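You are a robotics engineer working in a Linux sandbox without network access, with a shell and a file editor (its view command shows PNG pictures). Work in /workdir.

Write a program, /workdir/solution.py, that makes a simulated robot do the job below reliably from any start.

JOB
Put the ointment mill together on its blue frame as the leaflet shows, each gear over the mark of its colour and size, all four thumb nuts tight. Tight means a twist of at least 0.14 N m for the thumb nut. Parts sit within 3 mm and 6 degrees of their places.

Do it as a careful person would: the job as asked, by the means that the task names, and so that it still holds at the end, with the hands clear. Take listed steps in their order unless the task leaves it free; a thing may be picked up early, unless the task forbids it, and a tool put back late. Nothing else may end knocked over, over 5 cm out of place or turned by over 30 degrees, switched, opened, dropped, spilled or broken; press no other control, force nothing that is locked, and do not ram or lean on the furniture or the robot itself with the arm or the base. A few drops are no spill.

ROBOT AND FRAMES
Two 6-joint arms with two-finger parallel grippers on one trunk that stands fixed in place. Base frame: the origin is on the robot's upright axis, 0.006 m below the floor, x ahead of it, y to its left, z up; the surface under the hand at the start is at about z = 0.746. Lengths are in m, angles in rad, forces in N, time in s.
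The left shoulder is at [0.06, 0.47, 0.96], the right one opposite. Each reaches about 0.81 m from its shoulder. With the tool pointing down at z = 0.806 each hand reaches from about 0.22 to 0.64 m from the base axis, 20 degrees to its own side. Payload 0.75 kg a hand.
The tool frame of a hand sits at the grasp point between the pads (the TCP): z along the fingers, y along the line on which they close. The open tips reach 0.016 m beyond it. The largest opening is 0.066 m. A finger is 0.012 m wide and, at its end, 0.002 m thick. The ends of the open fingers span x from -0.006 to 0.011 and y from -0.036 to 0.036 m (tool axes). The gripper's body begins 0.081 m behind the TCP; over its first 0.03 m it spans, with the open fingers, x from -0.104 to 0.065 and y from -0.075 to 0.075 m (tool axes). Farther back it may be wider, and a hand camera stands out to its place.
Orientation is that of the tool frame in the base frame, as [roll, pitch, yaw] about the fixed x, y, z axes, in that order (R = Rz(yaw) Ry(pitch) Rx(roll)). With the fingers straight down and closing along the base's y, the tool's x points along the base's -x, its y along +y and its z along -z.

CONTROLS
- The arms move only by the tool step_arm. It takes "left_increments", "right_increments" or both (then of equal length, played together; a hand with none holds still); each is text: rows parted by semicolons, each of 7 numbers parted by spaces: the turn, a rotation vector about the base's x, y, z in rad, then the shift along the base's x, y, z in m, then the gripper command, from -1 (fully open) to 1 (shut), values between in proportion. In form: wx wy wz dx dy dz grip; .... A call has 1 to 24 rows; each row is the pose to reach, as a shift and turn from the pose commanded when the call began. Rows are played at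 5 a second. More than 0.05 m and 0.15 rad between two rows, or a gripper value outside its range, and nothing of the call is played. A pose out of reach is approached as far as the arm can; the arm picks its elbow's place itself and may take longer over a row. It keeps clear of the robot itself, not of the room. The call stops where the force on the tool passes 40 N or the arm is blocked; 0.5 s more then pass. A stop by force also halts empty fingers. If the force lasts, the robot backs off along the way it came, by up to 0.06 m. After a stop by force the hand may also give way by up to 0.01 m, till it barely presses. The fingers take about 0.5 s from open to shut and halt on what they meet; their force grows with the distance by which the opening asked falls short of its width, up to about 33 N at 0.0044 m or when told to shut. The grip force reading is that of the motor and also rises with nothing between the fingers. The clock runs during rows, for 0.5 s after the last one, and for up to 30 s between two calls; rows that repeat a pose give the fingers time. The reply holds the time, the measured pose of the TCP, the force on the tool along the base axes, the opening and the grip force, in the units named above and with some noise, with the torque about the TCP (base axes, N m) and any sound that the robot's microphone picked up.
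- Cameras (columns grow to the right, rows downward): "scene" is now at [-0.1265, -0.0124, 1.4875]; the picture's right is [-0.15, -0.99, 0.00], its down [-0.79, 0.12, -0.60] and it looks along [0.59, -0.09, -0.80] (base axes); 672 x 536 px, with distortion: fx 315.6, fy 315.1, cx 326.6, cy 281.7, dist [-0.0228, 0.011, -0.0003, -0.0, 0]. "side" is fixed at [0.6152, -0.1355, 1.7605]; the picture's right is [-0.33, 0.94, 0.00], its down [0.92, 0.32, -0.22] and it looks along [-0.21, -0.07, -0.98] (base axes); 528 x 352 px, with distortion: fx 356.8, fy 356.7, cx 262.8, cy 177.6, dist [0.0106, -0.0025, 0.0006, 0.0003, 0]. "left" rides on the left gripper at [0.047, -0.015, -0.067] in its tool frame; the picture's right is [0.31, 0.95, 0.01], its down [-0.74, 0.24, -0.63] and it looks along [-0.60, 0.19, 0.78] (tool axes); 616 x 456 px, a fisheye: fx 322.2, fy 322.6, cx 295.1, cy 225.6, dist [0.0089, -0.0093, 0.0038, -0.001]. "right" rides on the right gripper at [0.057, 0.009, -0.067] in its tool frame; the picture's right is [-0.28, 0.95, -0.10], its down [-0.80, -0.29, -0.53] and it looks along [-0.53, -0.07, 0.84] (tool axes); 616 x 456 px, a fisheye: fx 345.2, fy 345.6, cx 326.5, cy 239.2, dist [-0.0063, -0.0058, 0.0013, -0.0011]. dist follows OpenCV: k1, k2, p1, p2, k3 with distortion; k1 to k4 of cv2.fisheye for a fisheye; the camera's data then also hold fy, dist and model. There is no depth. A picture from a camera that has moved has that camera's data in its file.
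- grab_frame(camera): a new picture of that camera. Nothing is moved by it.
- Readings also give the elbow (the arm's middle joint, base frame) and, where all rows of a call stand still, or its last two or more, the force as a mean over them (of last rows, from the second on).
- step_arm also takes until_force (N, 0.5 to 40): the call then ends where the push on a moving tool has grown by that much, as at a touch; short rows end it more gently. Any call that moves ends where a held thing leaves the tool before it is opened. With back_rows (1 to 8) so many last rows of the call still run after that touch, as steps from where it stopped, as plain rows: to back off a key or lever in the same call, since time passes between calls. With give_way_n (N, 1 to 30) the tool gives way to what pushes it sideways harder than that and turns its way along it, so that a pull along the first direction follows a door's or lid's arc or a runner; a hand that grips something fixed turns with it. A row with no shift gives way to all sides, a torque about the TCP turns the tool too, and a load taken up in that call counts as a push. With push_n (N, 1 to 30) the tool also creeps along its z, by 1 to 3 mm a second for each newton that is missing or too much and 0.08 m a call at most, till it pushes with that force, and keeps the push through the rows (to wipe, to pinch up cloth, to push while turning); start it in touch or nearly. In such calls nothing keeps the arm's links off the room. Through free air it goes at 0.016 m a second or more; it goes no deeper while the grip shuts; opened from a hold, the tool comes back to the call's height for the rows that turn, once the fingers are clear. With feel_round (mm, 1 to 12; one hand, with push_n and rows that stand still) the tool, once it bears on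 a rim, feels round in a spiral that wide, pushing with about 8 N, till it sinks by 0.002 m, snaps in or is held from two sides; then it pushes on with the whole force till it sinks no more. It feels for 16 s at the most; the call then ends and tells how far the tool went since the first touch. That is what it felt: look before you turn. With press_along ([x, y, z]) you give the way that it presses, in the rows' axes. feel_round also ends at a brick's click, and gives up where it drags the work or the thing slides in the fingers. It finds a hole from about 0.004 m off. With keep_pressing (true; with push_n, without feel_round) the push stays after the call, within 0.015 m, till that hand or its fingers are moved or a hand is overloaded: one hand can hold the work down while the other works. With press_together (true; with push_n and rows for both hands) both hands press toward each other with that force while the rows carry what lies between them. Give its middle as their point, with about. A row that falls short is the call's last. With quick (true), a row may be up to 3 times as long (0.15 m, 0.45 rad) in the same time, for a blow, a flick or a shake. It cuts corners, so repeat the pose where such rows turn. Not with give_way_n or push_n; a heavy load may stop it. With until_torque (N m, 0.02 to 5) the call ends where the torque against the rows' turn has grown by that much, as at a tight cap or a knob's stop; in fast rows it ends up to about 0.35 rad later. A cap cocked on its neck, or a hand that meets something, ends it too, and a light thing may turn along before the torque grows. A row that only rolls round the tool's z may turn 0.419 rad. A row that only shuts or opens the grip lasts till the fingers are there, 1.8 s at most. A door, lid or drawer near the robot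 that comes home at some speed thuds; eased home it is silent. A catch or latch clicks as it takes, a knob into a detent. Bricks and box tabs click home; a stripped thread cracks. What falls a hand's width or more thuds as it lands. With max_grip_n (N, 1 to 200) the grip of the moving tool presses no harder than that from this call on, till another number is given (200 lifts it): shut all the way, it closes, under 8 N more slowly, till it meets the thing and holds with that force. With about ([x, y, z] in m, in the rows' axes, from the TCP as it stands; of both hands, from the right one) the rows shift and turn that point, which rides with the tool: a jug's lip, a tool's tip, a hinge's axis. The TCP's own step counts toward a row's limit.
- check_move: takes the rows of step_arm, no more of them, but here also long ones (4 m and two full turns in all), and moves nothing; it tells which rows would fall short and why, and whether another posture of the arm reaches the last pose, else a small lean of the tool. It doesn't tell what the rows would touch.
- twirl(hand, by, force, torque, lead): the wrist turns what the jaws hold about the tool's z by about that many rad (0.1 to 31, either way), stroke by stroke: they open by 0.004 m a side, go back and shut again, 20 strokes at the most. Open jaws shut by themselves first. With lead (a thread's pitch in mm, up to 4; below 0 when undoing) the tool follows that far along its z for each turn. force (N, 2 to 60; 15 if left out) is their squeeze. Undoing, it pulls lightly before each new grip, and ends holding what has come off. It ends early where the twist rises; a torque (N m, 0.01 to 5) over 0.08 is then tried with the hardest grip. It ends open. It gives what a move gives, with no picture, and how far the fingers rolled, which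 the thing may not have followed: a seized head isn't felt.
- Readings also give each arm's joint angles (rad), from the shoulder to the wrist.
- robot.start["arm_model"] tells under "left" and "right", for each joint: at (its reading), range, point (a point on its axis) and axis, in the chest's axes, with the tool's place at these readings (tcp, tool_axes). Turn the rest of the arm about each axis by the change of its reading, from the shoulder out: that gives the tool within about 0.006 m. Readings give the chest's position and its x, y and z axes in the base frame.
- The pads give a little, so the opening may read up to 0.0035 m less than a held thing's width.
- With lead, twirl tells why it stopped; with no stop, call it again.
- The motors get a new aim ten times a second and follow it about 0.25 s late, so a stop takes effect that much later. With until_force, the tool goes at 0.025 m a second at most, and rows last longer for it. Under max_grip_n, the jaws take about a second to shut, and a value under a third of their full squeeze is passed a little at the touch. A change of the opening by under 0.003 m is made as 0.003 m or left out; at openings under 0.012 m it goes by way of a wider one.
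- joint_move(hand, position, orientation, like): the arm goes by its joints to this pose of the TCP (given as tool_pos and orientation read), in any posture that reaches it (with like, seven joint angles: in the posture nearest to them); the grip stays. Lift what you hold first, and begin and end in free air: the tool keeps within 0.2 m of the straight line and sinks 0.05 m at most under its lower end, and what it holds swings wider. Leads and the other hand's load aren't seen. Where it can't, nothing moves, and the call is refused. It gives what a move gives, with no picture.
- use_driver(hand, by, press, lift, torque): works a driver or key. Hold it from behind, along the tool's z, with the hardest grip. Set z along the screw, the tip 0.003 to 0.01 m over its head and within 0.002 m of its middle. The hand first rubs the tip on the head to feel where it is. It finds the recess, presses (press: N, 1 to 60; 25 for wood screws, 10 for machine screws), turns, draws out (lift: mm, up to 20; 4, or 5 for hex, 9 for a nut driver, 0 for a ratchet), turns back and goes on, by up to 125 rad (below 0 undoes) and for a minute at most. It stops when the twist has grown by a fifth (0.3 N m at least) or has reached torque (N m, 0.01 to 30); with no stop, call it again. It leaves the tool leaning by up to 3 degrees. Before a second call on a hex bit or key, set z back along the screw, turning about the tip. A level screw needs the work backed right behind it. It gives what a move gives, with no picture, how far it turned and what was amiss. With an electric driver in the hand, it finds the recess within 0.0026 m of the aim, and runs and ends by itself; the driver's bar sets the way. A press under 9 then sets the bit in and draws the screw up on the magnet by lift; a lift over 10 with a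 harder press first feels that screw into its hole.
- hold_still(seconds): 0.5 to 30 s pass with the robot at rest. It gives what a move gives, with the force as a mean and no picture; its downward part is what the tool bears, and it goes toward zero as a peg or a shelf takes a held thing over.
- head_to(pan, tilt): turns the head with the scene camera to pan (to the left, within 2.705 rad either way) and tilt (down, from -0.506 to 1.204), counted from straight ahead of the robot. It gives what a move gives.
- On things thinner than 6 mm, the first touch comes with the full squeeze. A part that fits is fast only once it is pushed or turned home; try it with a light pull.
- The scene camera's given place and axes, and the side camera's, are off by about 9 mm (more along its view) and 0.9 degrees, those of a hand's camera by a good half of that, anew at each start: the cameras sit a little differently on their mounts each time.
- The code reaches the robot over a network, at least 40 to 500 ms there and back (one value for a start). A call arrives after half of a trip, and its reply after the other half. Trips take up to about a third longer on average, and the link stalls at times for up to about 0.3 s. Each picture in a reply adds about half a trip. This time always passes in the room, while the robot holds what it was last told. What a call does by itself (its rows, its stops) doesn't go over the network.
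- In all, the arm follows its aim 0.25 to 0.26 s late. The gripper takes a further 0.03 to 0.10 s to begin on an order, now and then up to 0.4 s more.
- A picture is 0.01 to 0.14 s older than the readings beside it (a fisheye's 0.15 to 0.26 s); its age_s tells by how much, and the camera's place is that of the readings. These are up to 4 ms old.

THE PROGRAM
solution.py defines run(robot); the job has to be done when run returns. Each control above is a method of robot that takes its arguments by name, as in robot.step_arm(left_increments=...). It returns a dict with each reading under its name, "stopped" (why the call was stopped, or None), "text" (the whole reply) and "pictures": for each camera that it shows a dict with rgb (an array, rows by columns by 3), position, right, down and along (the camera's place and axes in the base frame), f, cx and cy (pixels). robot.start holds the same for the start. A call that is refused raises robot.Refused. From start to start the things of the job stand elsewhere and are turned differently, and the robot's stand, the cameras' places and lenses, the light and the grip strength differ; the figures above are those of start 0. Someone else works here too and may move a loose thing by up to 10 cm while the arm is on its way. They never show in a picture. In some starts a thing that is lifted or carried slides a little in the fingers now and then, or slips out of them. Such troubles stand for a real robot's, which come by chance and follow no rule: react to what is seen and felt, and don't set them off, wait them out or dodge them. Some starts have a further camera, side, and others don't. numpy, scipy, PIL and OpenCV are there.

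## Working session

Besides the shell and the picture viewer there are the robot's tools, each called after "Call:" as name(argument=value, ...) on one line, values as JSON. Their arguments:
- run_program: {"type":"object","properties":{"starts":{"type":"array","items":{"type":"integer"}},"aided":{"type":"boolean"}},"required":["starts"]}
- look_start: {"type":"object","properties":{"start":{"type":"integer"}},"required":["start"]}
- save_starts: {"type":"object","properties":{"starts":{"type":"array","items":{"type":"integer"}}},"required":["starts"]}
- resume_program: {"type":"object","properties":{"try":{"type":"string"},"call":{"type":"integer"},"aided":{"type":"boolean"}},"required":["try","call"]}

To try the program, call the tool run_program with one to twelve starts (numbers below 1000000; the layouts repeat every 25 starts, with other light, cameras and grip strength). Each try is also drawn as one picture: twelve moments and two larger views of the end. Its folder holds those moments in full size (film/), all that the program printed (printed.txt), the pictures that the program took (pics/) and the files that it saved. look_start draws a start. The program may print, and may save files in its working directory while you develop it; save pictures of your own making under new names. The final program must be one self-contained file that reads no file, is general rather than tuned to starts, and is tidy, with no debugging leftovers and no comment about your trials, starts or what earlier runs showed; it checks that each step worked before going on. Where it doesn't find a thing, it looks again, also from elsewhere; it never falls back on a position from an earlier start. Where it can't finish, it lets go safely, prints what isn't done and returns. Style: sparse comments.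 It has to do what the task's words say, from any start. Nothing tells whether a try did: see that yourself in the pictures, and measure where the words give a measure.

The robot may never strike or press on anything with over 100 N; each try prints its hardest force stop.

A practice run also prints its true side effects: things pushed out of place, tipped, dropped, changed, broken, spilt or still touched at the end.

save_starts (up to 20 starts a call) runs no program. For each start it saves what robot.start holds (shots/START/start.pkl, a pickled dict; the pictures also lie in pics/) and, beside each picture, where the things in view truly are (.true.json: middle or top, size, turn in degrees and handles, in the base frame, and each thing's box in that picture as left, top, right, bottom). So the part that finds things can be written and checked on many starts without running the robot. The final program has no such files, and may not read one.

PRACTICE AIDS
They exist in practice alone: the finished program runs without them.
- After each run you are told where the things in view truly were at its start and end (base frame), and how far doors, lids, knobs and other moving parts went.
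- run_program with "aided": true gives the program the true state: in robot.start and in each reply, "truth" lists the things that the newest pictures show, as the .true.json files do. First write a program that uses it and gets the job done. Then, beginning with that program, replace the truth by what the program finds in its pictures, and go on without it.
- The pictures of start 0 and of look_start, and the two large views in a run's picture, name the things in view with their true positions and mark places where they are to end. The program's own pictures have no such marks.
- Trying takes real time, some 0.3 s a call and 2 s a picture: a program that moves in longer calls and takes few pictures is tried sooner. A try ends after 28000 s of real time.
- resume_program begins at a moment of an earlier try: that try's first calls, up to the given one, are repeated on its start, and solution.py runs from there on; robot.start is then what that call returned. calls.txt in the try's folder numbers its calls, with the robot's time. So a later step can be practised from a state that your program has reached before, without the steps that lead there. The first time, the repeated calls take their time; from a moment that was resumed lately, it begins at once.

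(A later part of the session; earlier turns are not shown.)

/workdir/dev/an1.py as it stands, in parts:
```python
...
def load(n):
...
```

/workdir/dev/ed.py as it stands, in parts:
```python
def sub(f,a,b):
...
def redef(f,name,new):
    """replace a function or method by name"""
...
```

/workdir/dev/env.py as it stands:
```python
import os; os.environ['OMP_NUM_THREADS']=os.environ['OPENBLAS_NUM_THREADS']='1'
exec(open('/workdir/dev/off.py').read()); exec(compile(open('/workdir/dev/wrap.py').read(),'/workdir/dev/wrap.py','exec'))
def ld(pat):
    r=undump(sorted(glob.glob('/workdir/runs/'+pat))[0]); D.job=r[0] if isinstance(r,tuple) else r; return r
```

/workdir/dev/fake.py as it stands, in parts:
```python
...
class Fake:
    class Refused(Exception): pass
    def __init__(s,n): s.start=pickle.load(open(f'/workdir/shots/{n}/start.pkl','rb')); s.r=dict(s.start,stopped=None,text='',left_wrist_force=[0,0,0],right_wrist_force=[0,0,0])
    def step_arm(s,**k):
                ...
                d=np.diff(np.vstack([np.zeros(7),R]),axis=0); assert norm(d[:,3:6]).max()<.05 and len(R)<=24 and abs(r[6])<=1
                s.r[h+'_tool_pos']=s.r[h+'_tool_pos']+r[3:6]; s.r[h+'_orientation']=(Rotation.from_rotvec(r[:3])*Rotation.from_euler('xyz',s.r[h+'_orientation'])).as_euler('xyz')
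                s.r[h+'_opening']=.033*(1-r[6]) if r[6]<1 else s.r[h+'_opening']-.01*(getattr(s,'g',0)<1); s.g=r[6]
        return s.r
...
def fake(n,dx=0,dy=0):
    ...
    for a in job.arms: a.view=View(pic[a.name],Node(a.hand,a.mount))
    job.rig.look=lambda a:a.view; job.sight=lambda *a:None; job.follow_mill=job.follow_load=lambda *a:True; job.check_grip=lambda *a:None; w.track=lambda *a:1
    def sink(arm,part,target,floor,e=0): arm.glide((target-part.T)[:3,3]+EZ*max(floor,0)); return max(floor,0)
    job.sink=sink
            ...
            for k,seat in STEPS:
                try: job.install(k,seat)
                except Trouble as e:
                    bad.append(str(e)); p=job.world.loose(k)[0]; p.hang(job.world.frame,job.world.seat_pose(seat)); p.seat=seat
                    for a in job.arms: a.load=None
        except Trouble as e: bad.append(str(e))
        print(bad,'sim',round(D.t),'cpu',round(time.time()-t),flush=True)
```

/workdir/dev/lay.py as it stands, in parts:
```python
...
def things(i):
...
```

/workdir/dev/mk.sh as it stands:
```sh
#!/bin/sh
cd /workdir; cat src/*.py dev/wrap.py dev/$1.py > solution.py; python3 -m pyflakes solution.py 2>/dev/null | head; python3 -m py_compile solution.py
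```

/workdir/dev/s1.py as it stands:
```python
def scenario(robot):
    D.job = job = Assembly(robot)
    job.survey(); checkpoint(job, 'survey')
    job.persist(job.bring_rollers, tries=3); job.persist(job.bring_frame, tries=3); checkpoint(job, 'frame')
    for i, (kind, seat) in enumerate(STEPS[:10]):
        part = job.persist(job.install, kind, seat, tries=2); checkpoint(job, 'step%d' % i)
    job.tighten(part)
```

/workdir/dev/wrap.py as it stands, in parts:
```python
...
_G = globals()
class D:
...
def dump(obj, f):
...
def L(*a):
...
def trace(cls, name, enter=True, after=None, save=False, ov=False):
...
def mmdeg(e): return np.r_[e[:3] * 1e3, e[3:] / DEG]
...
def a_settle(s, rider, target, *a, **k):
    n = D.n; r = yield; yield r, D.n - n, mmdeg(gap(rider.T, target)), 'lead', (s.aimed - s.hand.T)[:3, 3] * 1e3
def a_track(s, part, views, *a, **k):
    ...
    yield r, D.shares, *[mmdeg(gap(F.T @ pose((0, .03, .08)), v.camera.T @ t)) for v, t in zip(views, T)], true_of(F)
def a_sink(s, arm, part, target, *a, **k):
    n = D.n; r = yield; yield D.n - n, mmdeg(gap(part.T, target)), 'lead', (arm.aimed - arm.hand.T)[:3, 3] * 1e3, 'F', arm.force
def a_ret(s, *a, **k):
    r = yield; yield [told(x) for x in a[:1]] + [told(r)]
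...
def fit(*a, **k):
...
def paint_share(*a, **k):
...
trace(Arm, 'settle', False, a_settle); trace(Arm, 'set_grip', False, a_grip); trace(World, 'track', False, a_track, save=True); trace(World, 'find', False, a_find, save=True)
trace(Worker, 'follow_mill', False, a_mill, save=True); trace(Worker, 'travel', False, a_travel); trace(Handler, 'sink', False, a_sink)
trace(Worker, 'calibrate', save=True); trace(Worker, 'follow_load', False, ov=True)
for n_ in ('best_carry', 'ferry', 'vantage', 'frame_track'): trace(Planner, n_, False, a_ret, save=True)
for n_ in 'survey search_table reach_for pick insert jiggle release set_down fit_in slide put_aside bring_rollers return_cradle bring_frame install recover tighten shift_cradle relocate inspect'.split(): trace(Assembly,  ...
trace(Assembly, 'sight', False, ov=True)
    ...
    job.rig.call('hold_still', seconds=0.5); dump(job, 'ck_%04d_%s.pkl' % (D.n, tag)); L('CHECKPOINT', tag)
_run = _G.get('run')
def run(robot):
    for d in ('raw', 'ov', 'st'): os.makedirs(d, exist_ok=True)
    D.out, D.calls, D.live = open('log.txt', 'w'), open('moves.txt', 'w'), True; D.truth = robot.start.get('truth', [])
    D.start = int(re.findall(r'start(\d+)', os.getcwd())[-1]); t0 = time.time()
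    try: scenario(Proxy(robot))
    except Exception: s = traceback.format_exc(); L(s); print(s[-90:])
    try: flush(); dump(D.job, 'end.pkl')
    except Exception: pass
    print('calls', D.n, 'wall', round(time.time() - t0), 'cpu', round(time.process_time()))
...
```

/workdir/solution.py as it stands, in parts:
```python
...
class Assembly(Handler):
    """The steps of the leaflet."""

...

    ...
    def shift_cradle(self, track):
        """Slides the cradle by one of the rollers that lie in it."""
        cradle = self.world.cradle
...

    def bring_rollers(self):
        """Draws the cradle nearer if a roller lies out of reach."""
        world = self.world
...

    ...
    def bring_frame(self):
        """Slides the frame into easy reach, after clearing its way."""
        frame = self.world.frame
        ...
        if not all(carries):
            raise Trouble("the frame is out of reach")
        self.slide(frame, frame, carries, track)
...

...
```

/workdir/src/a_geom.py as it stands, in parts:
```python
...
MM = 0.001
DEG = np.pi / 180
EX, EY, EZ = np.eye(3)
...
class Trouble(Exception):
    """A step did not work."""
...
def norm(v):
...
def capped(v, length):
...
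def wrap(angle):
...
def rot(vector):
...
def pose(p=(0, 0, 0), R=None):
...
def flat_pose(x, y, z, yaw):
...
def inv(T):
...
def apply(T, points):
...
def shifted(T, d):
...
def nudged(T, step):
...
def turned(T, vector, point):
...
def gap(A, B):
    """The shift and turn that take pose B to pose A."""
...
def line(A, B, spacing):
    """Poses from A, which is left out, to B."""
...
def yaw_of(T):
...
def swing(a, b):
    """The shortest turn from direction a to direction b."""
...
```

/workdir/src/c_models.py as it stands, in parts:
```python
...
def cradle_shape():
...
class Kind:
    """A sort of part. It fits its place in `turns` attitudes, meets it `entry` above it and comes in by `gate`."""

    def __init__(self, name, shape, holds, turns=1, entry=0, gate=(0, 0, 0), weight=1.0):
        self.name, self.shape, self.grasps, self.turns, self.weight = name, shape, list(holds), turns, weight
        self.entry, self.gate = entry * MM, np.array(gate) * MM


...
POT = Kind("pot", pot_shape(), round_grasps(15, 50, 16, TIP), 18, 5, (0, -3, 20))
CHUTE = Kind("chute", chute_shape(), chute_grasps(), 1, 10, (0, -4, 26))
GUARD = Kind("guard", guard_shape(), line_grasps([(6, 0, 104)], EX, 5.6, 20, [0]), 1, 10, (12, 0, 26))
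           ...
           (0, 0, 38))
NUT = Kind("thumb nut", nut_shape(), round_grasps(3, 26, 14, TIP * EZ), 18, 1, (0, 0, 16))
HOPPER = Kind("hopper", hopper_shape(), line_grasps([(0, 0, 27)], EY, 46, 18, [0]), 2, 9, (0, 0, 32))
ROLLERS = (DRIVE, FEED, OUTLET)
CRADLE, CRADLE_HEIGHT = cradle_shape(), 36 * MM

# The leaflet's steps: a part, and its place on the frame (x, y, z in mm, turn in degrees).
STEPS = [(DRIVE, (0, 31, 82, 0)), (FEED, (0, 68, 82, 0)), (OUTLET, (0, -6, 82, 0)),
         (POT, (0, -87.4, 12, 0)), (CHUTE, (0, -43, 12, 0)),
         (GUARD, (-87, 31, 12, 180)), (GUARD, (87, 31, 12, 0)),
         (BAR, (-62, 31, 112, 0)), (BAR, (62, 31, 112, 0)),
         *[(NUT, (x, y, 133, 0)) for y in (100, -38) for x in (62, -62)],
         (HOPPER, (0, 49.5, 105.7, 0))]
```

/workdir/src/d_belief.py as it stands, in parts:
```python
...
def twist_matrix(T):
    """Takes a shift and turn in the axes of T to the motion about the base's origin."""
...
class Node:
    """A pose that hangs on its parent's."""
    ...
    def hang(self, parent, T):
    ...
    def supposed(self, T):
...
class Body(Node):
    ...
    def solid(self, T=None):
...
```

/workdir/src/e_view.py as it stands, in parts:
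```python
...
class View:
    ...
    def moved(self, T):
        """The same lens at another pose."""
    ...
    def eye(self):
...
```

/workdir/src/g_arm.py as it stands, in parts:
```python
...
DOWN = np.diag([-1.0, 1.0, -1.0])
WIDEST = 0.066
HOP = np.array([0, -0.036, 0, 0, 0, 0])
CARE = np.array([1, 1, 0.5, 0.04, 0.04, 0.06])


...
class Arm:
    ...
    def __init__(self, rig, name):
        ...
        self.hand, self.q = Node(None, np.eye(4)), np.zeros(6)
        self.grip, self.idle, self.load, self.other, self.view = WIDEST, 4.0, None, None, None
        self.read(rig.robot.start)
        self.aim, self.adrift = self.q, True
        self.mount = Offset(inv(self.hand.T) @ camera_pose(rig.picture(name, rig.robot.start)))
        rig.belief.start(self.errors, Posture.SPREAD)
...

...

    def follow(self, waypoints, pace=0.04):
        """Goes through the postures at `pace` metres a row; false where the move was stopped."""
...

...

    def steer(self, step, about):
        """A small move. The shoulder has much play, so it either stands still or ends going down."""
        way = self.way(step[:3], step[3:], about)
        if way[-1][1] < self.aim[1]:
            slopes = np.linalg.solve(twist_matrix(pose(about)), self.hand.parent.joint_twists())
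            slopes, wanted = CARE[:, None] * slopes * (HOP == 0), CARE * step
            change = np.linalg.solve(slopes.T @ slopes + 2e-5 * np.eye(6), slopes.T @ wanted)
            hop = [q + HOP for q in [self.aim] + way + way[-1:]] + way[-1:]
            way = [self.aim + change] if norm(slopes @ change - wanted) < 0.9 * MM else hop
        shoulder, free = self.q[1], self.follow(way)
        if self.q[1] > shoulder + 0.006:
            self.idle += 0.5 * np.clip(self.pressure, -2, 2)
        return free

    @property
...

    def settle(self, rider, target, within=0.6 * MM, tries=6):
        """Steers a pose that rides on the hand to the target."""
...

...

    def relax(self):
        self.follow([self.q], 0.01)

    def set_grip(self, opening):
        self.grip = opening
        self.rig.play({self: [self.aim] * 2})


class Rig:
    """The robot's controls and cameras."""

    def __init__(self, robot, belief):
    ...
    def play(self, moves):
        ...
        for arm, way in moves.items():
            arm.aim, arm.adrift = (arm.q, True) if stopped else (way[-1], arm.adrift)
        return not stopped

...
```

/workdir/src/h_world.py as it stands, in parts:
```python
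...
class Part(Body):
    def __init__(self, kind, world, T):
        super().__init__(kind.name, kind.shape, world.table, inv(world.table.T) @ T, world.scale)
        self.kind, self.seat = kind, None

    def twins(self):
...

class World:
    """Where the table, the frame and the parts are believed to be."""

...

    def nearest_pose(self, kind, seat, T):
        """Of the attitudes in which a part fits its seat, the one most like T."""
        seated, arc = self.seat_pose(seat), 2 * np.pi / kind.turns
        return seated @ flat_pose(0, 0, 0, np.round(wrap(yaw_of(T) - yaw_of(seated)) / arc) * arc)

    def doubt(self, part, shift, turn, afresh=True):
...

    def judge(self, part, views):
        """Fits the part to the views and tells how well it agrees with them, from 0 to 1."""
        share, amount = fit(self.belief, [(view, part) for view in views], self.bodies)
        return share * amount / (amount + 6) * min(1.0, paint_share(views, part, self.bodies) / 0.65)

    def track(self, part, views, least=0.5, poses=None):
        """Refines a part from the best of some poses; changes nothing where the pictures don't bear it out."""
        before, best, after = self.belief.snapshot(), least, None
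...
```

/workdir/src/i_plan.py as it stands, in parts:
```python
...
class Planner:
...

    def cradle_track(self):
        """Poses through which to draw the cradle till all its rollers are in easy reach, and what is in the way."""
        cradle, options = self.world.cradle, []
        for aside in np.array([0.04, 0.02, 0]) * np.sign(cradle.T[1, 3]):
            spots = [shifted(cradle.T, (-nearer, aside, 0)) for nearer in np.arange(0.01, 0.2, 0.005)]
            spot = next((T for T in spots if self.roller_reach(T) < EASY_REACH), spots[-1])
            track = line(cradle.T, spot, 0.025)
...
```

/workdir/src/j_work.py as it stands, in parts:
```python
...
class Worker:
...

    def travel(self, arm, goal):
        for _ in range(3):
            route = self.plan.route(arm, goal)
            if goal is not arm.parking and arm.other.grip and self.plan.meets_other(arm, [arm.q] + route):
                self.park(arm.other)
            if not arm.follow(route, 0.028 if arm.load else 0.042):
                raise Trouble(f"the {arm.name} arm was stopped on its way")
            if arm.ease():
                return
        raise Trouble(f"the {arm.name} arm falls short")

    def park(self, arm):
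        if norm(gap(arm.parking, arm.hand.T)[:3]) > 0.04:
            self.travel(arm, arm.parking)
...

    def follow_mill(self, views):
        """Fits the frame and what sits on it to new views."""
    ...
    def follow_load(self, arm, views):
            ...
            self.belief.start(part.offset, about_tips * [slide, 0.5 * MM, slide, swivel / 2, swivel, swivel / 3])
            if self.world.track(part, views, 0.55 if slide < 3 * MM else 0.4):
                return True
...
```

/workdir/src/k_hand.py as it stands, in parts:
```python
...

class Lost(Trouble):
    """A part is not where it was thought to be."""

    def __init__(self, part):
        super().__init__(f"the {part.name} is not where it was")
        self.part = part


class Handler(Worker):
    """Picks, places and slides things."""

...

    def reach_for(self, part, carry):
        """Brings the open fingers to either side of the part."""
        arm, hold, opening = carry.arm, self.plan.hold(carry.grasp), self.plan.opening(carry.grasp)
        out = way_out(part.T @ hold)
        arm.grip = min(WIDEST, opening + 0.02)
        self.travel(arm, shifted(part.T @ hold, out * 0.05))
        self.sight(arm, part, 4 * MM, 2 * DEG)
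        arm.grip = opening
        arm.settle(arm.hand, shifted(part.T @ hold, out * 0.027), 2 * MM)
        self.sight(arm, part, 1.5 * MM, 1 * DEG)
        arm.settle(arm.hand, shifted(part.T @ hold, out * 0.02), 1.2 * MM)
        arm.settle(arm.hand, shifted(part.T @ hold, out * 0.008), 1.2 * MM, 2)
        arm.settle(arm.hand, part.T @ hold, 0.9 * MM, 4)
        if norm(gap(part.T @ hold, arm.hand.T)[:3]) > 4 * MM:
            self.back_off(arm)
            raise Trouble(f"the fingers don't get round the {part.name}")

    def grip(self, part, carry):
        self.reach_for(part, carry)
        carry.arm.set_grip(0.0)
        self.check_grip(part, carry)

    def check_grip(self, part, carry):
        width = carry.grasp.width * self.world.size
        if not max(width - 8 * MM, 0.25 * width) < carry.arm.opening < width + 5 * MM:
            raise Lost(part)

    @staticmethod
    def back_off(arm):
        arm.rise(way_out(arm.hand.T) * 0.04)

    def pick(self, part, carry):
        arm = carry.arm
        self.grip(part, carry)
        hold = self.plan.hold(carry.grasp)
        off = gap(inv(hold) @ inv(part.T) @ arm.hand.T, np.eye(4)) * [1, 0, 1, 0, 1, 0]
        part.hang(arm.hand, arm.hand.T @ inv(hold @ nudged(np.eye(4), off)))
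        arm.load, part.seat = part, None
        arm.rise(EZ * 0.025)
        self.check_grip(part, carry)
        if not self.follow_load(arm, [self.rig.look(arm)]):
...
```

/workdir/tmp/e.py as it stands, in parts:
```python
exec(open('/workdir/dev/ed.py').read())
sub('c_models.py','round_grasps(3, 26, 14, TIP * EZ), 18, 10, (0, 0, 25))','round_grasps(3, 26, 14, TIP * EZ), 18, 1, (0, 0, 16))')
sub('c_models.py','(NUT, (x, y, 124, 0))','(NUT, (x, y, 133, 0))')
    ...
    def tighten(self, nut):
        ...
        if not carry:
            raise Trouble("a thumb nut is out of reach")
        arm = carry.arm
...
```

```bash
cd /workdir && cp -r src tmp/src_013
python3 - <<'E'
import sys; sys.path.insert(0,'dev')
from ed import *
sub('g_arm.py','''HOP = np.array([0, -0.036, 0, 0, 0, 0])
CARE = np.array([1, 1, 0.5, 0.04, 0.04, 0.06])
''','''PLAY = np.array([2, 13, 4, 2, 1.5, 2]) / 1000
SCATTER = np.array([1, 2, 4.5, 2.2, 3.5, 2.5]) / 1000
CARE = np.array([1, 1, 0.5, 0.04, 0.04, 0.06])
JOINT_SETS = np.array(list(itertools.product((0, 1), repeat=6)))
''')
redef('g_arm.py','steer','''
    def steer(self, step, about):
        """A small move. Each joint that turns adds scatter, so only those turn that are worth it."""
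        slopes = CARE[:, None] * np.linalg.solve(twist_matrix(pose(about)), self.hand.parent.joint_twists())
        wanted = slopes @ (self.solve(shifted(turned(self.hand.T, step[3:], about), step[:3])) - self.q)
        changes = np.linalg.pinv(slopes * JOINT_SETS[:, None]) @ wanted * JOINT_SETS
        costs = norm(changes @ slopes.T - wanted) ** 2 + JOINT_SETS @ (0.55 * SCATTER * norm(slopes.T)) ** 2
        change = changes[np.argmin(costs + 1e-4 * norm(changes) ** 2)]
        goal, bias, taken_up = self.q + change, self.bias, np.sign(change) * PLAY
        free = self.follow([self.q + bias + 0.7 * taken_up, goal + bias + taken_up], 0.02)
        if free:
            self.bias, self.taken_up = bias + 0.4 * (goal - self.q), taken_up
        return free
''')
redef('g_arm.py','pressure','')
redef('g_arm.py','settle','''
    def settle(self, rider, target, within, tries=7):
        """Steers a pose that rides on the hand to the target."""
        bias = self.bias
        for _ in range(tries):
            error = gap(target, rider.T)
            if (norm(error[:2]) < within and abs(error[2]) < within + 0.9 * MM
                    and norm(error[3:5]) < within / 0.06 + 0.012 and abs(error[5]) < within / 0.06):
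                return True
            if not self.steer(error, rider.T[:3, 3]) or abs(self.bias - bias).max() > 0.04:
                self.bias = bias
                raise Trouble(f"the {self.name} hand can't get to its place")
        return False
''')
sub('g_arm.py',"self.grip, self.idle, self.load, self.other, self.view = WIDEST, 4.0, None, None, None","self.grip, self.load, self.other, self.view = WIDEST, None, None, None")
sub('g_arm.py',"        self.aim, self.adrift = self.q, True\n","        self.aim, self.adrift, self.bias, self.taken_up = self.q, True, np.zeros(6), np.zeros(6)\n")
sub('g_arm.py',"            arm.aim, arm.adrift = (arm.q, True) if stopped else (way[-1], arm.adrift)\n","            arm.moved(way, stopped)\n")
sub('g_arm.py',"    def follow(self, waypoints",'''    def moved(self, postures, stopped):
        """Each joint trails its aim by a bias, and by as much of its play as the move has taken up."""
        for q in postures:
            self.aim, self.taken_up = q, np.clip(self.taken_up + q - self.aim, -PLAY, PLAY)
        if stopped:
            self.aim, self.adrift = self.q, True
        else:
            self.bias = self.aim - self.q - self.taken_up

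    def follow(self, waypoints''')
sub('/workdir/dev/fake.py',"""                s.r[h+'_tool_pos']=s.r[h+'_tool_pos']+r[3:6]; s.r[h+'_orientation']=(Rotation.from_rotvec(r[:3])*Rotation.from_euler('xyz',s.r[h+'_orientation'])).as_euler('xyz')
""","""                sh=np.array([.06,.47*(1 if h=='left' else -1),.96]); T=pose(s.r[h+'_tool_pos'],Rotation.from_euler('xyz',s.r[h+'_orientation']).as_matrix()); q=joints_for(sh,T); C=s.cmd.get(h,T)
                for row,dd in zip(R,d):
                    if abs(dd[:6]).max()<1e-7: continue
                    s.cmd[h]=nudged(C,np.roll(row[:6],3)); u=joints_for(sh,nudged(s.cmd[h],s.rng.normal(size=6)*np.repeat([.55e-3,2.5e-3],3)),.1)-q-np.array([.7,-20,-10,0,0,.7])*1e-3
                    b=np.array([1.8,14,3,1.5,1,1.5])*1e-3; q=q+np.where(abs(u)>b+np.array([1,2,5,2.5,4,3])*1e-3,u-np.sign(u)*b,0)
                T=links(sh,q)[-1]; s.r[h+'_tool_pos']=T[:3,3]; s.r[h+'_orientation']=Rotation.from_matrix(T[:3,:3]).as_euler('xyz')
""")
sub('/workdir/dev/fake.py',"def __init__(s,n): s.start","def joint_move(s,hand,position,orientation,like): s.cmd[hand]=pose(position,Rotation.from_euler('xyz',orientation).as_matrix()); return s.r\n    def __init__(s,n): s.cmd={}; s.rng=np.random.default_rng(n); s.start")
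E
cat > dev/t1.py <<'E'
__name__='x'; exec(open('/workdir/dev/fake.py').read())
import inspect,textwrap
D.out=open('/dev/null','w'); src=open('/workdir/src/g_arm.py').read(); src=textwrap.dedent(src[src.index('    def steer'):src.index('    def settle')])
for g,k in ((.4,.55),(.25,.55),(.6,.55),(.4,.3),(.4,.8),(.4,0)):
    exec(src.replace('0.4 * (goal','%f * (goal'%g).replace('0.55 * SC','%f * SC'%k)); Arm.steer=steer
    job=fake(0); a=job.arms[0]; rng=np.random.default_rng(0); N=[];E=[];E1=[]
    for i in range(60):
        T=pose((0.33,0.03,0.9),rot(-EZ*1.0)@rot(-EY*.3*(i%2))@DOWN); a.follow([a.solve(shifted(T,rng.normal(size=3)*.02+EZ*.03)),a.solve(shifted(T,EZ*.03))])
        n=D.n; a.settle(a.hand,shifted(T,EZ*.004),1e-3); m=D.n; ok=a.settle(a.hand,shifted(T,rng.normal(size=3)*.0004),.5e-3); N.append((m-n,D.n-m,ok)); E.append(mmdeg(gap(a.hand.T,T)))
        T=shifted(a.hand.T,-EZ*.004); a.steer(gap(T,a.hand.T),T[:3,3]); E1.append(mmdeg(gap(a.hand.T,T)))
    print(g,k,np.mean(N,0).round(2).tolist(),np.std(E,0).round(2).tolist(),np.std(E1,0).round(2).tolist())
E
python3 dev/t1.py
```

```text
0.4 0.55 [2.62, 3.98, 0.7] [0.65, 0.63, 0.92, 0.48, 0.37, 0.17] [0.59, 0.83, 1.43, 0.3, 0.18, 0.12]
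0.25 0.55 [2.27, 4.67, 0.62] [0.6, 0.56, 0.85, 0.49, 0.36, 0.15] [0.58, 0.67, 1.23, 0.26, 0.19, 0.15]
0.6 0.55 [2.32, 4.57, 0.7] [0.68, 0.61, 0.77, 0.34, 0.25, 0.19] [0.64, 0.84, 1.4, 0.3, 0.22, 0.15]
0.4 0.3 [2.25, 4.57, 0.55] [0.62, 0.6, 0.94, 0.28, 0.24, 0.18] [0.51, 0.85, 1.17, 0.29, 0.17, 0.17]
0.4 0.8 [3.45, 5.7, 0.35] [0.71, 0.78, 0.75, 0.68, 0.52, 0.18] [0.51, 0.82, 1.46, 0.29, 0.18, 0.12]
0.4 0 [2.0, 5.3, 0.42] [0.65, 0.8, 0.96, 0.2, 0.18, 0.18] [0.84, 0.75, 1.05, 0.19, 0.15, 0.14]
```

```bash
cd /workdir && python3 - <<'E'
import sys; sys.path.insert(0,'dev')
from ed import *
# ---- arm
redef('g_arm.py','relax','''
    def relax(self):
        self.steer(np.zeros(6), self.hand.T[:3, 3])
''')
sub('g_arm.py','''        self.rig.play({self: [self.aim] * 2})
''','''        self.rig.play({self: [self.aim] * 2})

    @property
    def holding(self):
        return self.grip == 0 and max(self.width - 8 * MM, 0.25 * self.width) < self.opening < self.width + 5 * MM
''')
sub('g_arm.py',"self.grip, self.load, self.other, self.view = WIDEST, None, None, None","self.grip, self.width, self.load, self.other, self.view = WIDEST, 0.0, None, None, None")
# ---- models
sub('c_models.py','''    """A sort of part. It fits its place in `turns` attitudes, meets it `entry` above it and comes in by `gate`."""

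    def __init__(self, name, shape, holds, turns=1, entry=0, gate=(0, 0, 0), weight=1.0):
''','''    """A sort of part. It fits its place in `turns` attitudes, meets it `entry` above it and comes in by `gate`."""

    def __init__(self, name, shape, holds, turns=1, entry=0.0, gate=(0, 0, 0), weight=1.0):
''')
sub('c_models.py',"18, 1, (0, 0, 16))","18, 3.7, (0, 0, 19))")
sub('c_models.py',"(NUT, (x, y, 133, 0))","(NUT, (x, y, 130.3, 0))")
sub('c_models.py',"CRADLE, CRADLE_HEIGHT = cradle_shape(), 36 * MM\n","CRADLE, CRADLE_HEIGHT = cradle_shape(), 36 * MM\nTHREAD, PITCH, TIGHT = 6.3 * MM, 1.0 * MM, 0.25\n")
sub('c_models.py',"# The leaflet's steps: a part, and its place on the frame (x, y, z in mm, turn in degrees).","# The leaflet's steps: a part, and where it is set on the frame (x, y, z in mm, turn in degrees).")
# ---- world
sub('h_world.py','''        self.kind, self.seat = kind, None
''','''        self.kind, self.seat, self.tight, self.carry, self.origin = kind, None, False, None, None
''')
sub('h_world.py','''class World:
''','''class Lost(Trouble):
    """A part is not where it was thought to be."""

    def __init__(self, part):
        super().__init__(f"the {part.name} is not where it was")
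        self.part = part


class World:
''')
sub('k_hand.py','''class Lost(Trouble):
    """A part is not where it was thought to be."""

    def __init__(self, part):
        super().__init__(f"the {part.name} is not where it was")
        self.part = part


''','')
redef('h_world.py','judge','''
    def judge(self, part, views):
        """Fits the part to the views and tells how well it agrees with them, from 0 to 1."""
        share, amount = fit(self.belief, [(view, part) for view in views], self.bodies)
        colours = paint_share(views, part, self.bodies) if part.parent is self.table else 1.0
        return share * amount / (amount + 6) * min(1.0, colours / 0.65)
''')
sub('h_world.py','''    def nearest_pose(self, kind, seat, T):
        """Of the attitudes in which a part fits its seat, the one most like T."""
        seated, arc = self.seat_pose(seat), 2 * np.pi / kind.turns
        return seated @ flat_pose(0, 0, 0, np.round(wrap(yaw_of(T) - yaw_of(seated)) / arc) * arc)
''','''    def occupant(self, seat):
        return next((part for part in self.parts if part.seat == seat), None)

    def place(self, part, seat, T):
        """Of the poses in which a part fits its seat, the one most like T."""
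        seated, arc = self.seat_pose(seat), 2 * np.pi / part.kind.turns
        turn = np.round(wrap(yaw_of(T) - yaw_of(seated)) / arc) * arc
        return Node(self.frame, inv(self.frame.T) @ seated @ flat_pose(0, 0, -THREAD * self.size * part.tight, turn))
''')
# ---- planner
redef('i_plan.py','ferry','''
    def free_spots(self, part, keep_out=(), turn=0.0):
        """Poses on the bare table at which the part is clear of all else, and of the solids in `keep_out`."""
        obstacles = self.world.solids(part) + list(keep_out)
        solids = [part.solid(flat_pose(x, y, self.world.height, yaw_of(part.T) + turn))
                  for x in np.arange(0.22, 0.56, 0.02) for y in np.arange(*self.world.sides, 0.02)]
        return [s.T for s in solids if self.world.is_bare(s) and self.free_space([s], obstacles, 0.028) >= 0.028]

    def ferry(self, part, keep_out, **limits):
        """A carry that sets the part down nearby, well clear of the last of the solids in `keep_out`."""
        def cost(T):
            return norm(gap(T, part.T)[:2]) - 3 * part.solid(T).clearance(keep_out[-1], 0.07) + 3 * max(0, T[0, 3] - 0.48)

        for T in sorted(self.free_spots(part, keep_out), key=cost)[:120:2]:
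            carry = self.best_carry(part, [T], **limits)
            if carry:
                return carry
        raise Trouble(f"there is no room to put the {part.name} aside")

    def relay(self, part, target):
        """A carry that sets the part down where it can be taken anew for the target."""
        spots = [T for turn in (0, 60, -60) for T in self.free_spots(part, turn=turn * DEG)[::3]]
        for T in sorted(spots, key=lambda T: norm(gap(T, target)[:2]))[:90]:
            carry = self.best_carry(part, [T])
            with part.supposed(T):
                if carry and self.best_carry(part, [target]):
                    return carry
        raise Trouble(f"the {part.name} is out of reach")
''')
sub('i_plan.py','''    def cradle_track(self):
        """Poses through which to draw the cradle till all its rollers are in easy reach, and what is in the way."""''','''    def cradle_track(self, reach):
        """Poses through which to draw the cradle till all its rollers are within that reach, and what is in the way."""''')
sub('i_plan.py',"if self.roller_reach(T) < EASY_REACH), spots[-1])","if self.roller_reach(T) < reach), spots[-1])")
sub('i_plan.py',"np.arange(0.01, 0.2, 0.005)]","np.arange(0.01, 0.3, 0.005)]")
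# ---- worker
redef('j_work.py','travel','''
    def travel(self, arm, goal):
        for pace in np.array([1, 0.6, 0.4, 0.3]) * (0.028 if arm.load else 0.042):
            route = self.plan.route(arm, goal)
            if goal is not arm.parking and arm.other.grip and self.plan.meets_other(arm, [arm.q] + route):
                self.park(arm.other)
            free = arm.follow(route, pace)
            if arm.load and not arm.holding:
                raise Lost(arm.load)
            if free and arm.ease():
                return arm.anchor() if arm.adrift and not arm.load else None
        raise Trouble(f"the {arm.name} arm doesn't get through")
''')
sub('j_work.py',"0.55 if slide < 3 * MM else 0.4)","0.55 if slide < 3 * MM else 0.37)")
E
python3 - <<'E'
s=open('/workdir/src/k_hand.py').read()
s=s[:s.index("    def reach_for")]+'''    def reach_for(self, part, carry):
        """Brings the open fingers to either side of the part."""
        arm, hold, opening = carry.arm, self.plan.hold(carry.grasp), self.plan.opening(carry.grasp)
        out = way_out(part.T @ hold)
        arm.grip = min(WIDEST, opening + 0.02)
        self.travel(arm, shifted(part.T @ hold, out * 0.05))
        self.sight(arm, part, 4 * MM, 2 * DEG)
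        arm.grip = opening
        arm.settle(arm.hand, shifted(part.T @ hold, out * 0.027), 2 * MM)
        self.sight(arm, part, 1.5 * MM, 1 * DEG)
        self.close_in(arm, part.T @ hold)

    @staticmethod
    def close_in(arm, T):
        for distance, within, tries in ((0.02, 1.2 * MM, 5), (0.009, 1.2 * MM, 1), (0, 0.9 * MM, 4)):
            arm.settle(arm.hand, shifted(T, way_out(T) * distance), within, tries)
        if norm(gap(T, arm.hand.T)[:3]) > 4 * MM:
            raise Trouble(f"the {arm.name} hand's fingers don't get to their place")

    def shut(self, part, carry):
        carry.arm.width = carry.grasp.width * self.world.size
        carry.arm.set_grip(0.0)
        self.check_grip(carry.arm, part)

    @staticmethod
    def check_grip(arm, part):
        if not arm.holding:
            raise Lost(part)

    @staticmethod
    def back_off(arm):
        arm.rise(way_out(arm.hand.T) * 0.04)

    def pick(self, part, carry):
        arm, hold = carry.arm, self.plan.hold(carry.grasp)
        self.reach_for(part, carry)
        self.shut(part, carry)
        part.origin, part.carry = part.origin or Node(part.parent, part.offset.value), carry
        off = gap(inv(hold) @ inv(part.T) @ arm.hand.T, np.eye(4)) * [1, 0, 1, 0, 1, 0]
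        part.hang(arm.hand, arm.hand.T @ inv(hold @ nudged(np.eye(4), off)))
        arm.load, part.seat = part, None
        arm.rise(EZ * 0.025)
        self.check_grip(arm, part)
        self.follow_load(arm, [self.rig.look(arm)])

    def watch(self, arm, eyes):
        self.check_grip(arm, arm.load)
        views = [self.rig.look(eye) for eye in eyes]
        if not self.follow_mill(views):
            raise Lost(self.world.frame)
        if not self.follow_load(arm, views):
            raise Lost(arm.load)

    @staticmethod
    def sink(arm, target, floor, patience=3):
        """Lowers the load, kept over the target, till it is down to `floor` or rests; gives the height left."""
        part, bias = arm.load, arm.bias
        heights = [np.inf] * patience + [part.T[2, 3] - target[2, 3]]
        while floor < heights[-1] < heights[-1 - patience] - 1.5 * MM:
            step = gap(target, part.T)
            step[2] = -np.clip(heights[-1] - max(floor, 0), 2.5 * MM, 4.5 * MM)
            free = arm.steer(step, part.T[:3, 3])
            heights.append(part.T[2, 3] - target[2, 3])
            if not free:
                break
        arm.bias = bias
        return heights[-1]

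    def insert(self, part, place, eyes):
        """Dips the held part into its place, each time a little to another side, till it goes in."""
        arm, drop, entry = part.carry.arm, part.carry.drop, part.kind.entry * self.world.size
        for attempt in range(15):
            if attempt % 3 == 0:
                arm.settle(part, shifted(place.T, EZ * (entry + 6 * MM)), 1.2 * MM)
                self.watch(arm, eyes)
            aside = 0.45 * MM * np.sqrt(max(0, attempt - 1)) * rot(EZ * 2.4 * attempt)[0]
            arm.settle(part, shifted(place.T, aside + EZ * (entry + 3 * MM)), 0.6 * MM, 5)
            height = self.sink(arm, shifted(place.T, aside), drop + MM if drop else -3 * MM, 3 + attempt // 5)
            self.check_grip(arm, part)
            if height < drop + min(2.5 * MM, entry / 2):
                self.watch(arm, eyes)
                if self.misfit(part, shifted(place.T, EZ * np.clip(height, 0, drop))) < 1:
                    return
        raise Trouble(f"the {part.name} doesn't go home")

    @staticmethod
    def misfit(part, target):
        """How far a part is from a pose, as a share of what may be allowed."""
        error = gap(part.T, target)
        error[5] *= part.kind.turns < 3
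        return max(norm(error[:3]) / (2.7 * MM), norm(error[3:]) / (4 * DEG))

    def release(self, part, parent, T):
        arm, grasp, obstacles = part.carry.arm, part.carry.grasp, self.world.solids(part)
        plays = [play for play in np.arange(3 * MM, grasp.play, MM)
                 if self.plan.grip_space(arm, arm.hand.T, self.plan.opening(grasp, play), obstacles) > MM]
        arm.relax()
        arm.set_grip(self.plan.opening(grasp, max(plays, default=3 * MM)))
        part.hang(parent, T)
        arm.load = None
        self.back_off(arm)

    def set_down(self, part, target, parent):
        """Puts the held part on the table, or back into the cradle."""
        arm = part.carry.arm
        self.travel(arm, shifted(target, EZ * 0.02) @ inv(part.offset.value))
        self.follow_load(arm, [self.rig.look(arm)])
        arm.settle(part, shifted(target, EZ * 0.012), 1.5 * MM, 4)
        self.sink(arm, target, -MM)
        self.release(part, parent, flat_pose(*part.T[:2, 3], target[2, 3], yaw_of(part.T)))
        self.sight(arm, part, 3 * MM, 2 * DEG)

    def fit_in(self, part, seat):
        """Puts the held part into its place on the frame."""
        arm, place = part.carry.arm, self.world.place(part, seat, part.carry.target)
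        gate = place.T @ pose(part.kind.gate)
        self.travel(arm, gate @ inv(part.offset.value))
        eyes = self.station(arm.other, part, [gate, place.T])
        self.watch(arm, eyes)
        self.insert(part, place, eyes)
        self.release(part, self.world.frame, place.T)
        views = [self.rig.look(eye) for eye in eyes]
        self.follow_mill(views)
        self.check_seat(part, seat, views)

    def check_seat(self, part, seat, views):
        part.seat = None
        self.world.doubt(part, 1.5 * MM, 1.5 * DEG)
        if not self.world.track(part, views, 0.42):
            raise Lost(part)
        if self.misfit(part, self.world.place(part, seat, part.T).T) > 1:
            raise Trouble(f"the {part.name} doesn't sit right")
        part.seat = seat

    def slide(self, body, handle, carries, track):
        """Slides a body over the table by one hold on `handle`, or by two, which can also turn it."""
        arms = [carry.arm for carry in carries]
        for carry in carries:
            self.reach_for(handle, carry)
            self.shut(handle, carry)
        start, first, biases = body.T, np.array([arm.hand.T[:3, 3] for arm in arms]), [arm.bias for arm in arms]
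        for T in track + track[-1:] * 5:
            error, moves = gap(T, body.T), {}
            if T is track[-1] and norm(error[:2]) < 7 * MM and abs(error[5]) < 3 * DEG:
                break
            step = error / max(1, norm(error[:2]) / 0.025, abs(error[5]) / 0.1)
            rows = 4 if min(arm.q[2] for arm in arms) > EASY_BEND else 6
            for arm, point in zip(arms, apply(nudged(body.T, step) @ inv(start), first)):
                shift = point - arm.hand.T[:3, 3]
                rising = arm.solve(shifted(arm.hand.T, shift * (1, 1, 0)))[1] < arm.q[1]
                aim = shifted(arm.aimed, EZ * (point[2] - arm.aimed[2, 3] + (9 * MM if rising else 0)))
                own = np.r_[shift[:2], 0, step[3:]]
                moves[arm] = [arm.solve(nudged(aim, own * (i + 1) / rows)) for i in range(rows)]
            self.rig.play(moves)
            now = np.array([arm.hand.T[:3, 3] for arm in arms])
            turn = swing(*[(points[-1] - points[0]) * (1, 1, 0) for points in (first, now)]) if arms[1:] else 0 * EZ
            body.hang(body.parent, shifted(turned(start, turn, first.mean(0)), (now - first).mean(0) * (1, 1, 0)))
            for arm in arms:
                self.check_grip(arm, handle)
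        for arm, bias in zip(arms, biases):
            arm.bias = bias
            arm.relax()
        for carry in carries:
            carry.arm.set_grip(self.plan.opening(carry.grasp))
            self.back_off(carry.arm)

    def screw_down(self, nut, carry, spot, free):
        """Turns the nut stroke by stroke till it is tight, by short steps once the `free` angle is used up."""
        arm = carry.arm
        for _ in range(13):
            arm.roll(-STROKE)
            self.shut(nut, carry)
            twists = [0.0, 0.0]
            while arm.aim[5] < STROKE and np.mean(twists[-2:]) < TIGHT:
                step = min(0.1 if twists[-1] > TIGHT / 2 else max(0.4, free), STROKE + 0.01 - arm.aim[5])
                arm.roll(arm.aim[5] + step)
                twists.append(arm.twist)
                free = 0 if arm.twist > 0.7 * TIGHT else free - step
            arm.set_grip(self.plan.opening(carry.grasp))
            if np.mean(twists[-2:]) >= TIGHT:
                return
            arm.glide(0.5 * (spot - arm.hand.T[:3, 3]))
        raise Trouble("a thumb nut doesn't get tight")


'''
s=s.replace('''class Handler(Worker):
    """Picks, places and slides things."""''','''STROKE = 2.89


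class Handler(Worker):
    """Picks, places, slides and turns things."""''')
open('/workdir/src/k_hand.py','w').write(s)
E
cat > src/l_job.py <<'E'
# ---------------------------------------------------------------- the job

class Assembly(Handler):
    """The steps of the leaflet."""

    def __init__(self, robot):
        super().__init__(robot)
        self.work_place = None

    def persist(self, step, *arguments, tries=5):
        for _ in range(tries - 1):
            try:
                return step(*arguments)
            except Trouble as trouble:
                self.recover(trouble)
        return step(*arguments)

    def recover(self, trouble):
        """Empties the hands and finds again what was lost."""
        lost = [arm.load for arm in self.arms if arm.load] + [getattr(trouble, "part", None)]
        for arm in self.arms:
            self.let_go(arm)
        if self.world.frame in lost:
            self.regain_frame()
        for part in self.world.parts[:]:
            if part in lost:
                self.regain(part)

    def let_go(self, arm):
        """Puts down what the hand holds and takes it back into free air."""
        part, world = arm.load, self.world
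        if part and arm.holding:
            with contextlib.suppress(Trouble):
                if part.kind in ROLLERS:
                    self.set_down(part, part.origin.T, part.origin.parent)
                else:
                    carry = self.plan.ferry(part, [world.frame.solid()], arms=[arm], holds=[part.carry.grasp])
                    self.set_down(part, carry.target, world.table)
        if arm.load and arm.holding:
            self.sink(arm, shifted(part.T, EZ * (world.height - part.T[2, 3])), 0)
        if arm.load:
            part.hang(world.table, part.T)
            arm.load = None
        if arm.grip == 0:
            arm.set_grip(min(WIDEST, max(arm.opening, arm.width) + 8 * MM))
            self.back_off(arm)

    def put_aside(self, part, carry):
        self.pick(part, carry)
        self.set_down(part, carry.target, self.world.table)

    def clear_way(self, body, track, blockers):
        keep_out = [self.world.cradle.solid(self.world.cradle_home), self.world.frame.solid(self.work_place)]
        for part in blockers:
            self.put_aside(part, self.plan.ferry(part, keep_out + [body.solid(T) for T in track]))

    def shift_cradle(self, track):
        """Slides the cradle by one of the rollers that lie in it."""
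        cradle = self.world.cradle
        carry, roller = self.easiest([part for part in self.world.parts if part.parent is cradle],
                                     lambda part: track[-1] @ part.offset.value)
        if not carry:
            raise Trouble("the rollers are out of reach")
        self.slide(cradle, roller, [carry], track)

    def least_bend(self, cradle):
        """How straight an elbow gets in fetching the rollers with the cradle at this pose; 0 where one can't be had."""
        world, bends = self.world, []
        with world.frame.supposed(self.work_place), world.cradle.supposed(cradle):
            for kind, seat in STEPS[:len(ROLLERS)]:
                roller = world.loose(kind)[0]
                carry = self.plan.best_carry(roller, [world.seat_pose(seat)])
                if not carry:
                    return 0.0
                bends.append(carry.arm.solve(roller.T @ self.plan.hold(carry.grasp))[2])
        return min(bends)

    def bring_rollers(self):
        """Draws the cradle nearer if a roller lies out of reach."""
        cradle = self.world.cradle
        self.work_place = self.plan.frame_track()[0][-1]
        farthest = self.plan.roller_reach(cradle.T)
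        if self.least_bend(cradle.T) > (0.62 if farthest > EASY_REACH + 0.01 else 0):
            return
        for reach in np.arange(min(EASY_REACH, farthest - 0.02), 0.48, -0.025):
            track, blockers = self.plan.cradle_track(reach)
            if self.least_bend(shifted(track[-1], EX * 8 * MM)):
                self.clear_way(cradle, track, blockers)
                return self.shift_cradle(track)

    def return_cradle(self):
        cradle, home = self.world.cradle, self.world.cradle_home
        if norm(gap(home, cradle.T)[:2]) > 0.03:
            far = self.plan.roller_reach(home) > EASY_REACH
            self.shift_cradle(line(cradle.T, shifted(home, capped(gap(cradle.T, home)[:3], 0.02 * far)), 0.025))

    def bring_frame(self):
        """Slides the frame into easy reach, after clearing its way."""
        frame = self.world.frame
        track, blockers = self.plan.frame_track()
        self.work_place = track[-1]
        self.clear_way(frame, track, blockers)
        carries = self.plan.stud_holds(track)
        if not all(carries):
            raise Trouble("the frame is out of reach")
        self.slide(frame, frame, carries, track)
        self.world.doubt(frame, 5 * MM, 3 * DEG)
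        if not self.follow_mill([self.rig.look(arm) for arm in self.arms]):
            raise Lost(frame)

    def easiest(self, parts, target_of):
        options = [(self.plan.best_carry(part, [target_of(part)]), part) for part in parts]
        return min(options, key=lambda option: option[0].cost if option[0] else np.inf)

    def install(self, kind, seat):
        world = self.world
        if kind in ROLLERS and [part.parent for part in world.loose(*ROLLERS)] == [world.cradle]:
            self.return_cradle()
        parts = [part for part in world.loose(kind) if part.parent is world.frame] or world.loose(kind)
        if self.misfit(parts[0], world.place(parts[0], seat, parts[0].T).T) < 1:
            parts[0].seat = seat
            return
        for _ in range(3):
            carry, part = self.easiest(parts, lambda part: world.seat_pose(seat))
            if carry:
                self.pick(part, carry)
                return self.fit_in(part, seat)
            if kind not in ROLLERS:
                self.put_aside(part, self.plan.relay(part, world.seat_pose(seat)))
        raise Trouble(f"the {kind.name} is out of reach")

    def tighten(self, nut):
        world, seat = self.world, nut.seat
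        place = world.place(nut, seat, nut.T)
        with nut.supposed(place.T):
            carry = self.plan.best_carry(nut, [place.T], holds=[grasp for grasp in NUT.grasps if grasp.R[2, 2] < -0.999])
        if not carry:
            raise Trouble("a thumb nut is out of reach")
        arm, spot = carry.arm, Node(place, pose(EZ * (0.022 - THREAD * world.size), carry.grasp.R))
        self.park(arm.other)
        arm.grip = self.plan.opening(carry.grasp)
        self.travel(arm, shifted(spot.T, EZ * 0.035))
        if not self.follow_mill([self.rig.look(arm)]):
            raise Lost(world.frame)
        self.close_in(arm, spot.T)
        arm.relax()
        turns = (nut.T[2, 3] - place.T[2, 3] + THREAD * world.size) / PITCH
        self.screw_down(nut, carry, spot.T[:3, 3], 2 * np.pi * (turns - 1.2))
        self.back_off(arm)
        nut.tight = True
        nut.hang(world.frame, world.place(nut, seat, nut.T).T)
        views = [self.rig.look(arm)]
        self.follow_mill(views)
        self.check_seat(nut, seat, views)

    def complete(self, kind, seat):
        if not self.world.occupant(seat):
            self.install(kind, seat)
        if kind is NUT and not self.world.occupant(seat).tight:
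            self.tighten(self.world.occupant(seat))

    def inspect(self):
        """Looks at the finished mill from both sides: the parts that only rest on it must still be in place."""
        for arm in self.arms:
            self.park(arm)
        views = [self.look_from(arm, T) for arm in self.arms
                 for T in self.plan.tour(arm, self.world.frame.T[:3, 3] + EZ * 0.06, 1)]
        self.follow_mill(views)
        for part in self.world.mill:
            if part.kind in (POT, CHUTE, GUARD, HOPPER):
                self.check_seat(part, part.seat, views)

    def build(self):
        for kind, seat in STEPS:
            self.persist(self.complete, kind, seat)
        self.inspect()

    def assemble(self):
        self.survey()
        self.persist(self.bring_rollers)
        self.persist(self.bring_frame)
        self.persist(self.build, tries=2)

    def withdraw(self):
        for step in (self.let_go, self.park):
            for arm in self.arms:
                with contextlib.suppress(Trouble):
                    step(arm)

    def left_undone(self):
        for kind, seat in STEPS:
            part = self.world.occupant(seat)
            if not part or (kind is NUT and not part.tight):
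                yield f"{'tighten' if part else 'fit'} the {kind.name}"


def run(robot):
    job = Assembly(robot)
    try:
        job.assemble()
    except Trouble as trouble:
        print(f"Giving up: {trouble}.")
    job.withdraw()
    undone = ", ".join(job.left_undone())
    print(f"Not done: {undone}." if undone else "The mill is together and its four thumb nuts are tight.")
E
python3 - <<'E'
import sys; sys.path.insert(0,'/workdir/dev')
from ed import *
sub('j_work.py','''    def follow_mill(self, views):''','''    def regain(self, part):
        """Finds a part again, near where it was thought to be or else anywhere on the table."""
        world, around = self.world, part.T[:2, 3]
        if part.parent is not world.table:
            world.doubt(part, 5 * MM, 8 * DEG)
            if world.track(part, self.look_over(*around, 3), 0.5):
                return
        world.forget(part)
        self.search_table(around)

    def follow_mill(self, views):''')
w='/workdir/dev/wrap.py'
sub(w,'''def a_sink(s, arm, part, target, *a, **k):
    n = D.n; r = yield; yield D.n - n, mmdeg(gap(part.T, target)), 'lead', (arm.aimed - arm.hand.T)[:3, 3] * 1e3, 'F', arm.force
''','''_sink = Handler.sink
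def _sink2(arm, target, *a):
    n = D.n; r = _sink(arm, target, *a); L('=sink', D.n - n, mmdeg(gap(arm.load.T, target)), 'Fz', arm.force[2]); return r
Handler.sink = staticmethod(_sink2)
''')
sub(w,"; trace(Handler, 'sink', False, a_sink)","")
sub(w,"mmdeg(gap(rider.T, target)), 'lead', (s.aimed - s.hand.T)[:3, 3] * 1e3","mmdeg(gap(rider.T, target)), 'b', np.rint(s.bias * 1e3).astype(int), 'q3 %.2f' % s.q[2]")
sub(w,"insert jiggle release","insert screw_down regain regain_frame let_go withdraw release")
sub(w,"'best_carry', 'ferry',","'best_carry', 'ferry', 'relay',")
sub(w,"_run = _G.get('run')\n","""_run = _G.get('run')
_ai, _ap = Assembly.__init__, Assembly.persist
def _ainit(s, robot): D.job = s; _ai(s, robot)
def _persist(s, step, *a, **k):
    n = D.n; r = _ap(s, step, *a, **k)
    if D.live and D.n > n: dump(s, 'ck_%04d_%s.pkl' % (D.n, step.__name__ + (str(STEPS.index(a)) if a else '')))
    return r
Assembly.__init__, Assembly.persist = _ainit, _persist
""")
f='/workdir/dev/fake.py'
sub(f,"job.check_grip=lambda *a:None;","Arm.holding=True;")
sub(f,"def sink(arm,part,target,floor,e=0): arm.glide((target-part.T)[:3,3]+EZ*max(floor,0)); return max(floor,0)","def sink(arm,target,floor,e=0): arm.settle(arm.load,shifted(target,EZ*max(floor,0)),MM); return max(floor,0)\n    job.screw_down=lambda *a:None")
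sub(f,"try: job.install(k,seat)","try: job.complete(k,seat)")
sub(f,"bad.append(str(e)); p=job.world.loose(k)[0];","bad.append(str(e)); p=job.world.occupant(seat) or job.world.loose(k)[0];")
sub(f,"        except Trouble as e: bad.append(str(e))\n","            job.inspect(); job.withdraw()\n        except Trouble as e: bad.append(str(e))\n")
open('/workdir/dev/s1.py','w').write("def scenario(robot):\n    _run(robot)\n")
E
dev/mk.sh s1; (python3 dev/fake.py "[2,8]" & python3 dev/fake.py "[0,13,22]"; wait)
```

```text
2 [6, 6] [310. -10. 733.]@-90 ['chute'] [310.3 -10.1 733. ]@-90 [-64.8  39.8] [] sim 836 cpu 37
0 [6, 6] [ 310. -130.  746.]@-90 ['pot'] [309.5 -90.2 746. ]@-91 [-24.5  40.5] [] sim 821 cpu 39
8 [6, 6] [310. -30. 744.]@-90 [] [309.5 -28.9 744. ]@-89 [0. 0.] [] sim 725 cpu 31
13 [6, 6] [310. -30. 743.]@-90 ['pot'] [311.2 -30.  743. ]@-90 [-36.7  38.7] [] sim 773 cpu 33
22 [6, 6] [310. -10. 747.]@-90 ['pot'] [311.2  -9.6 747. ]@-90 [-25.9  39.8] [] sim 765 cpu 33
```

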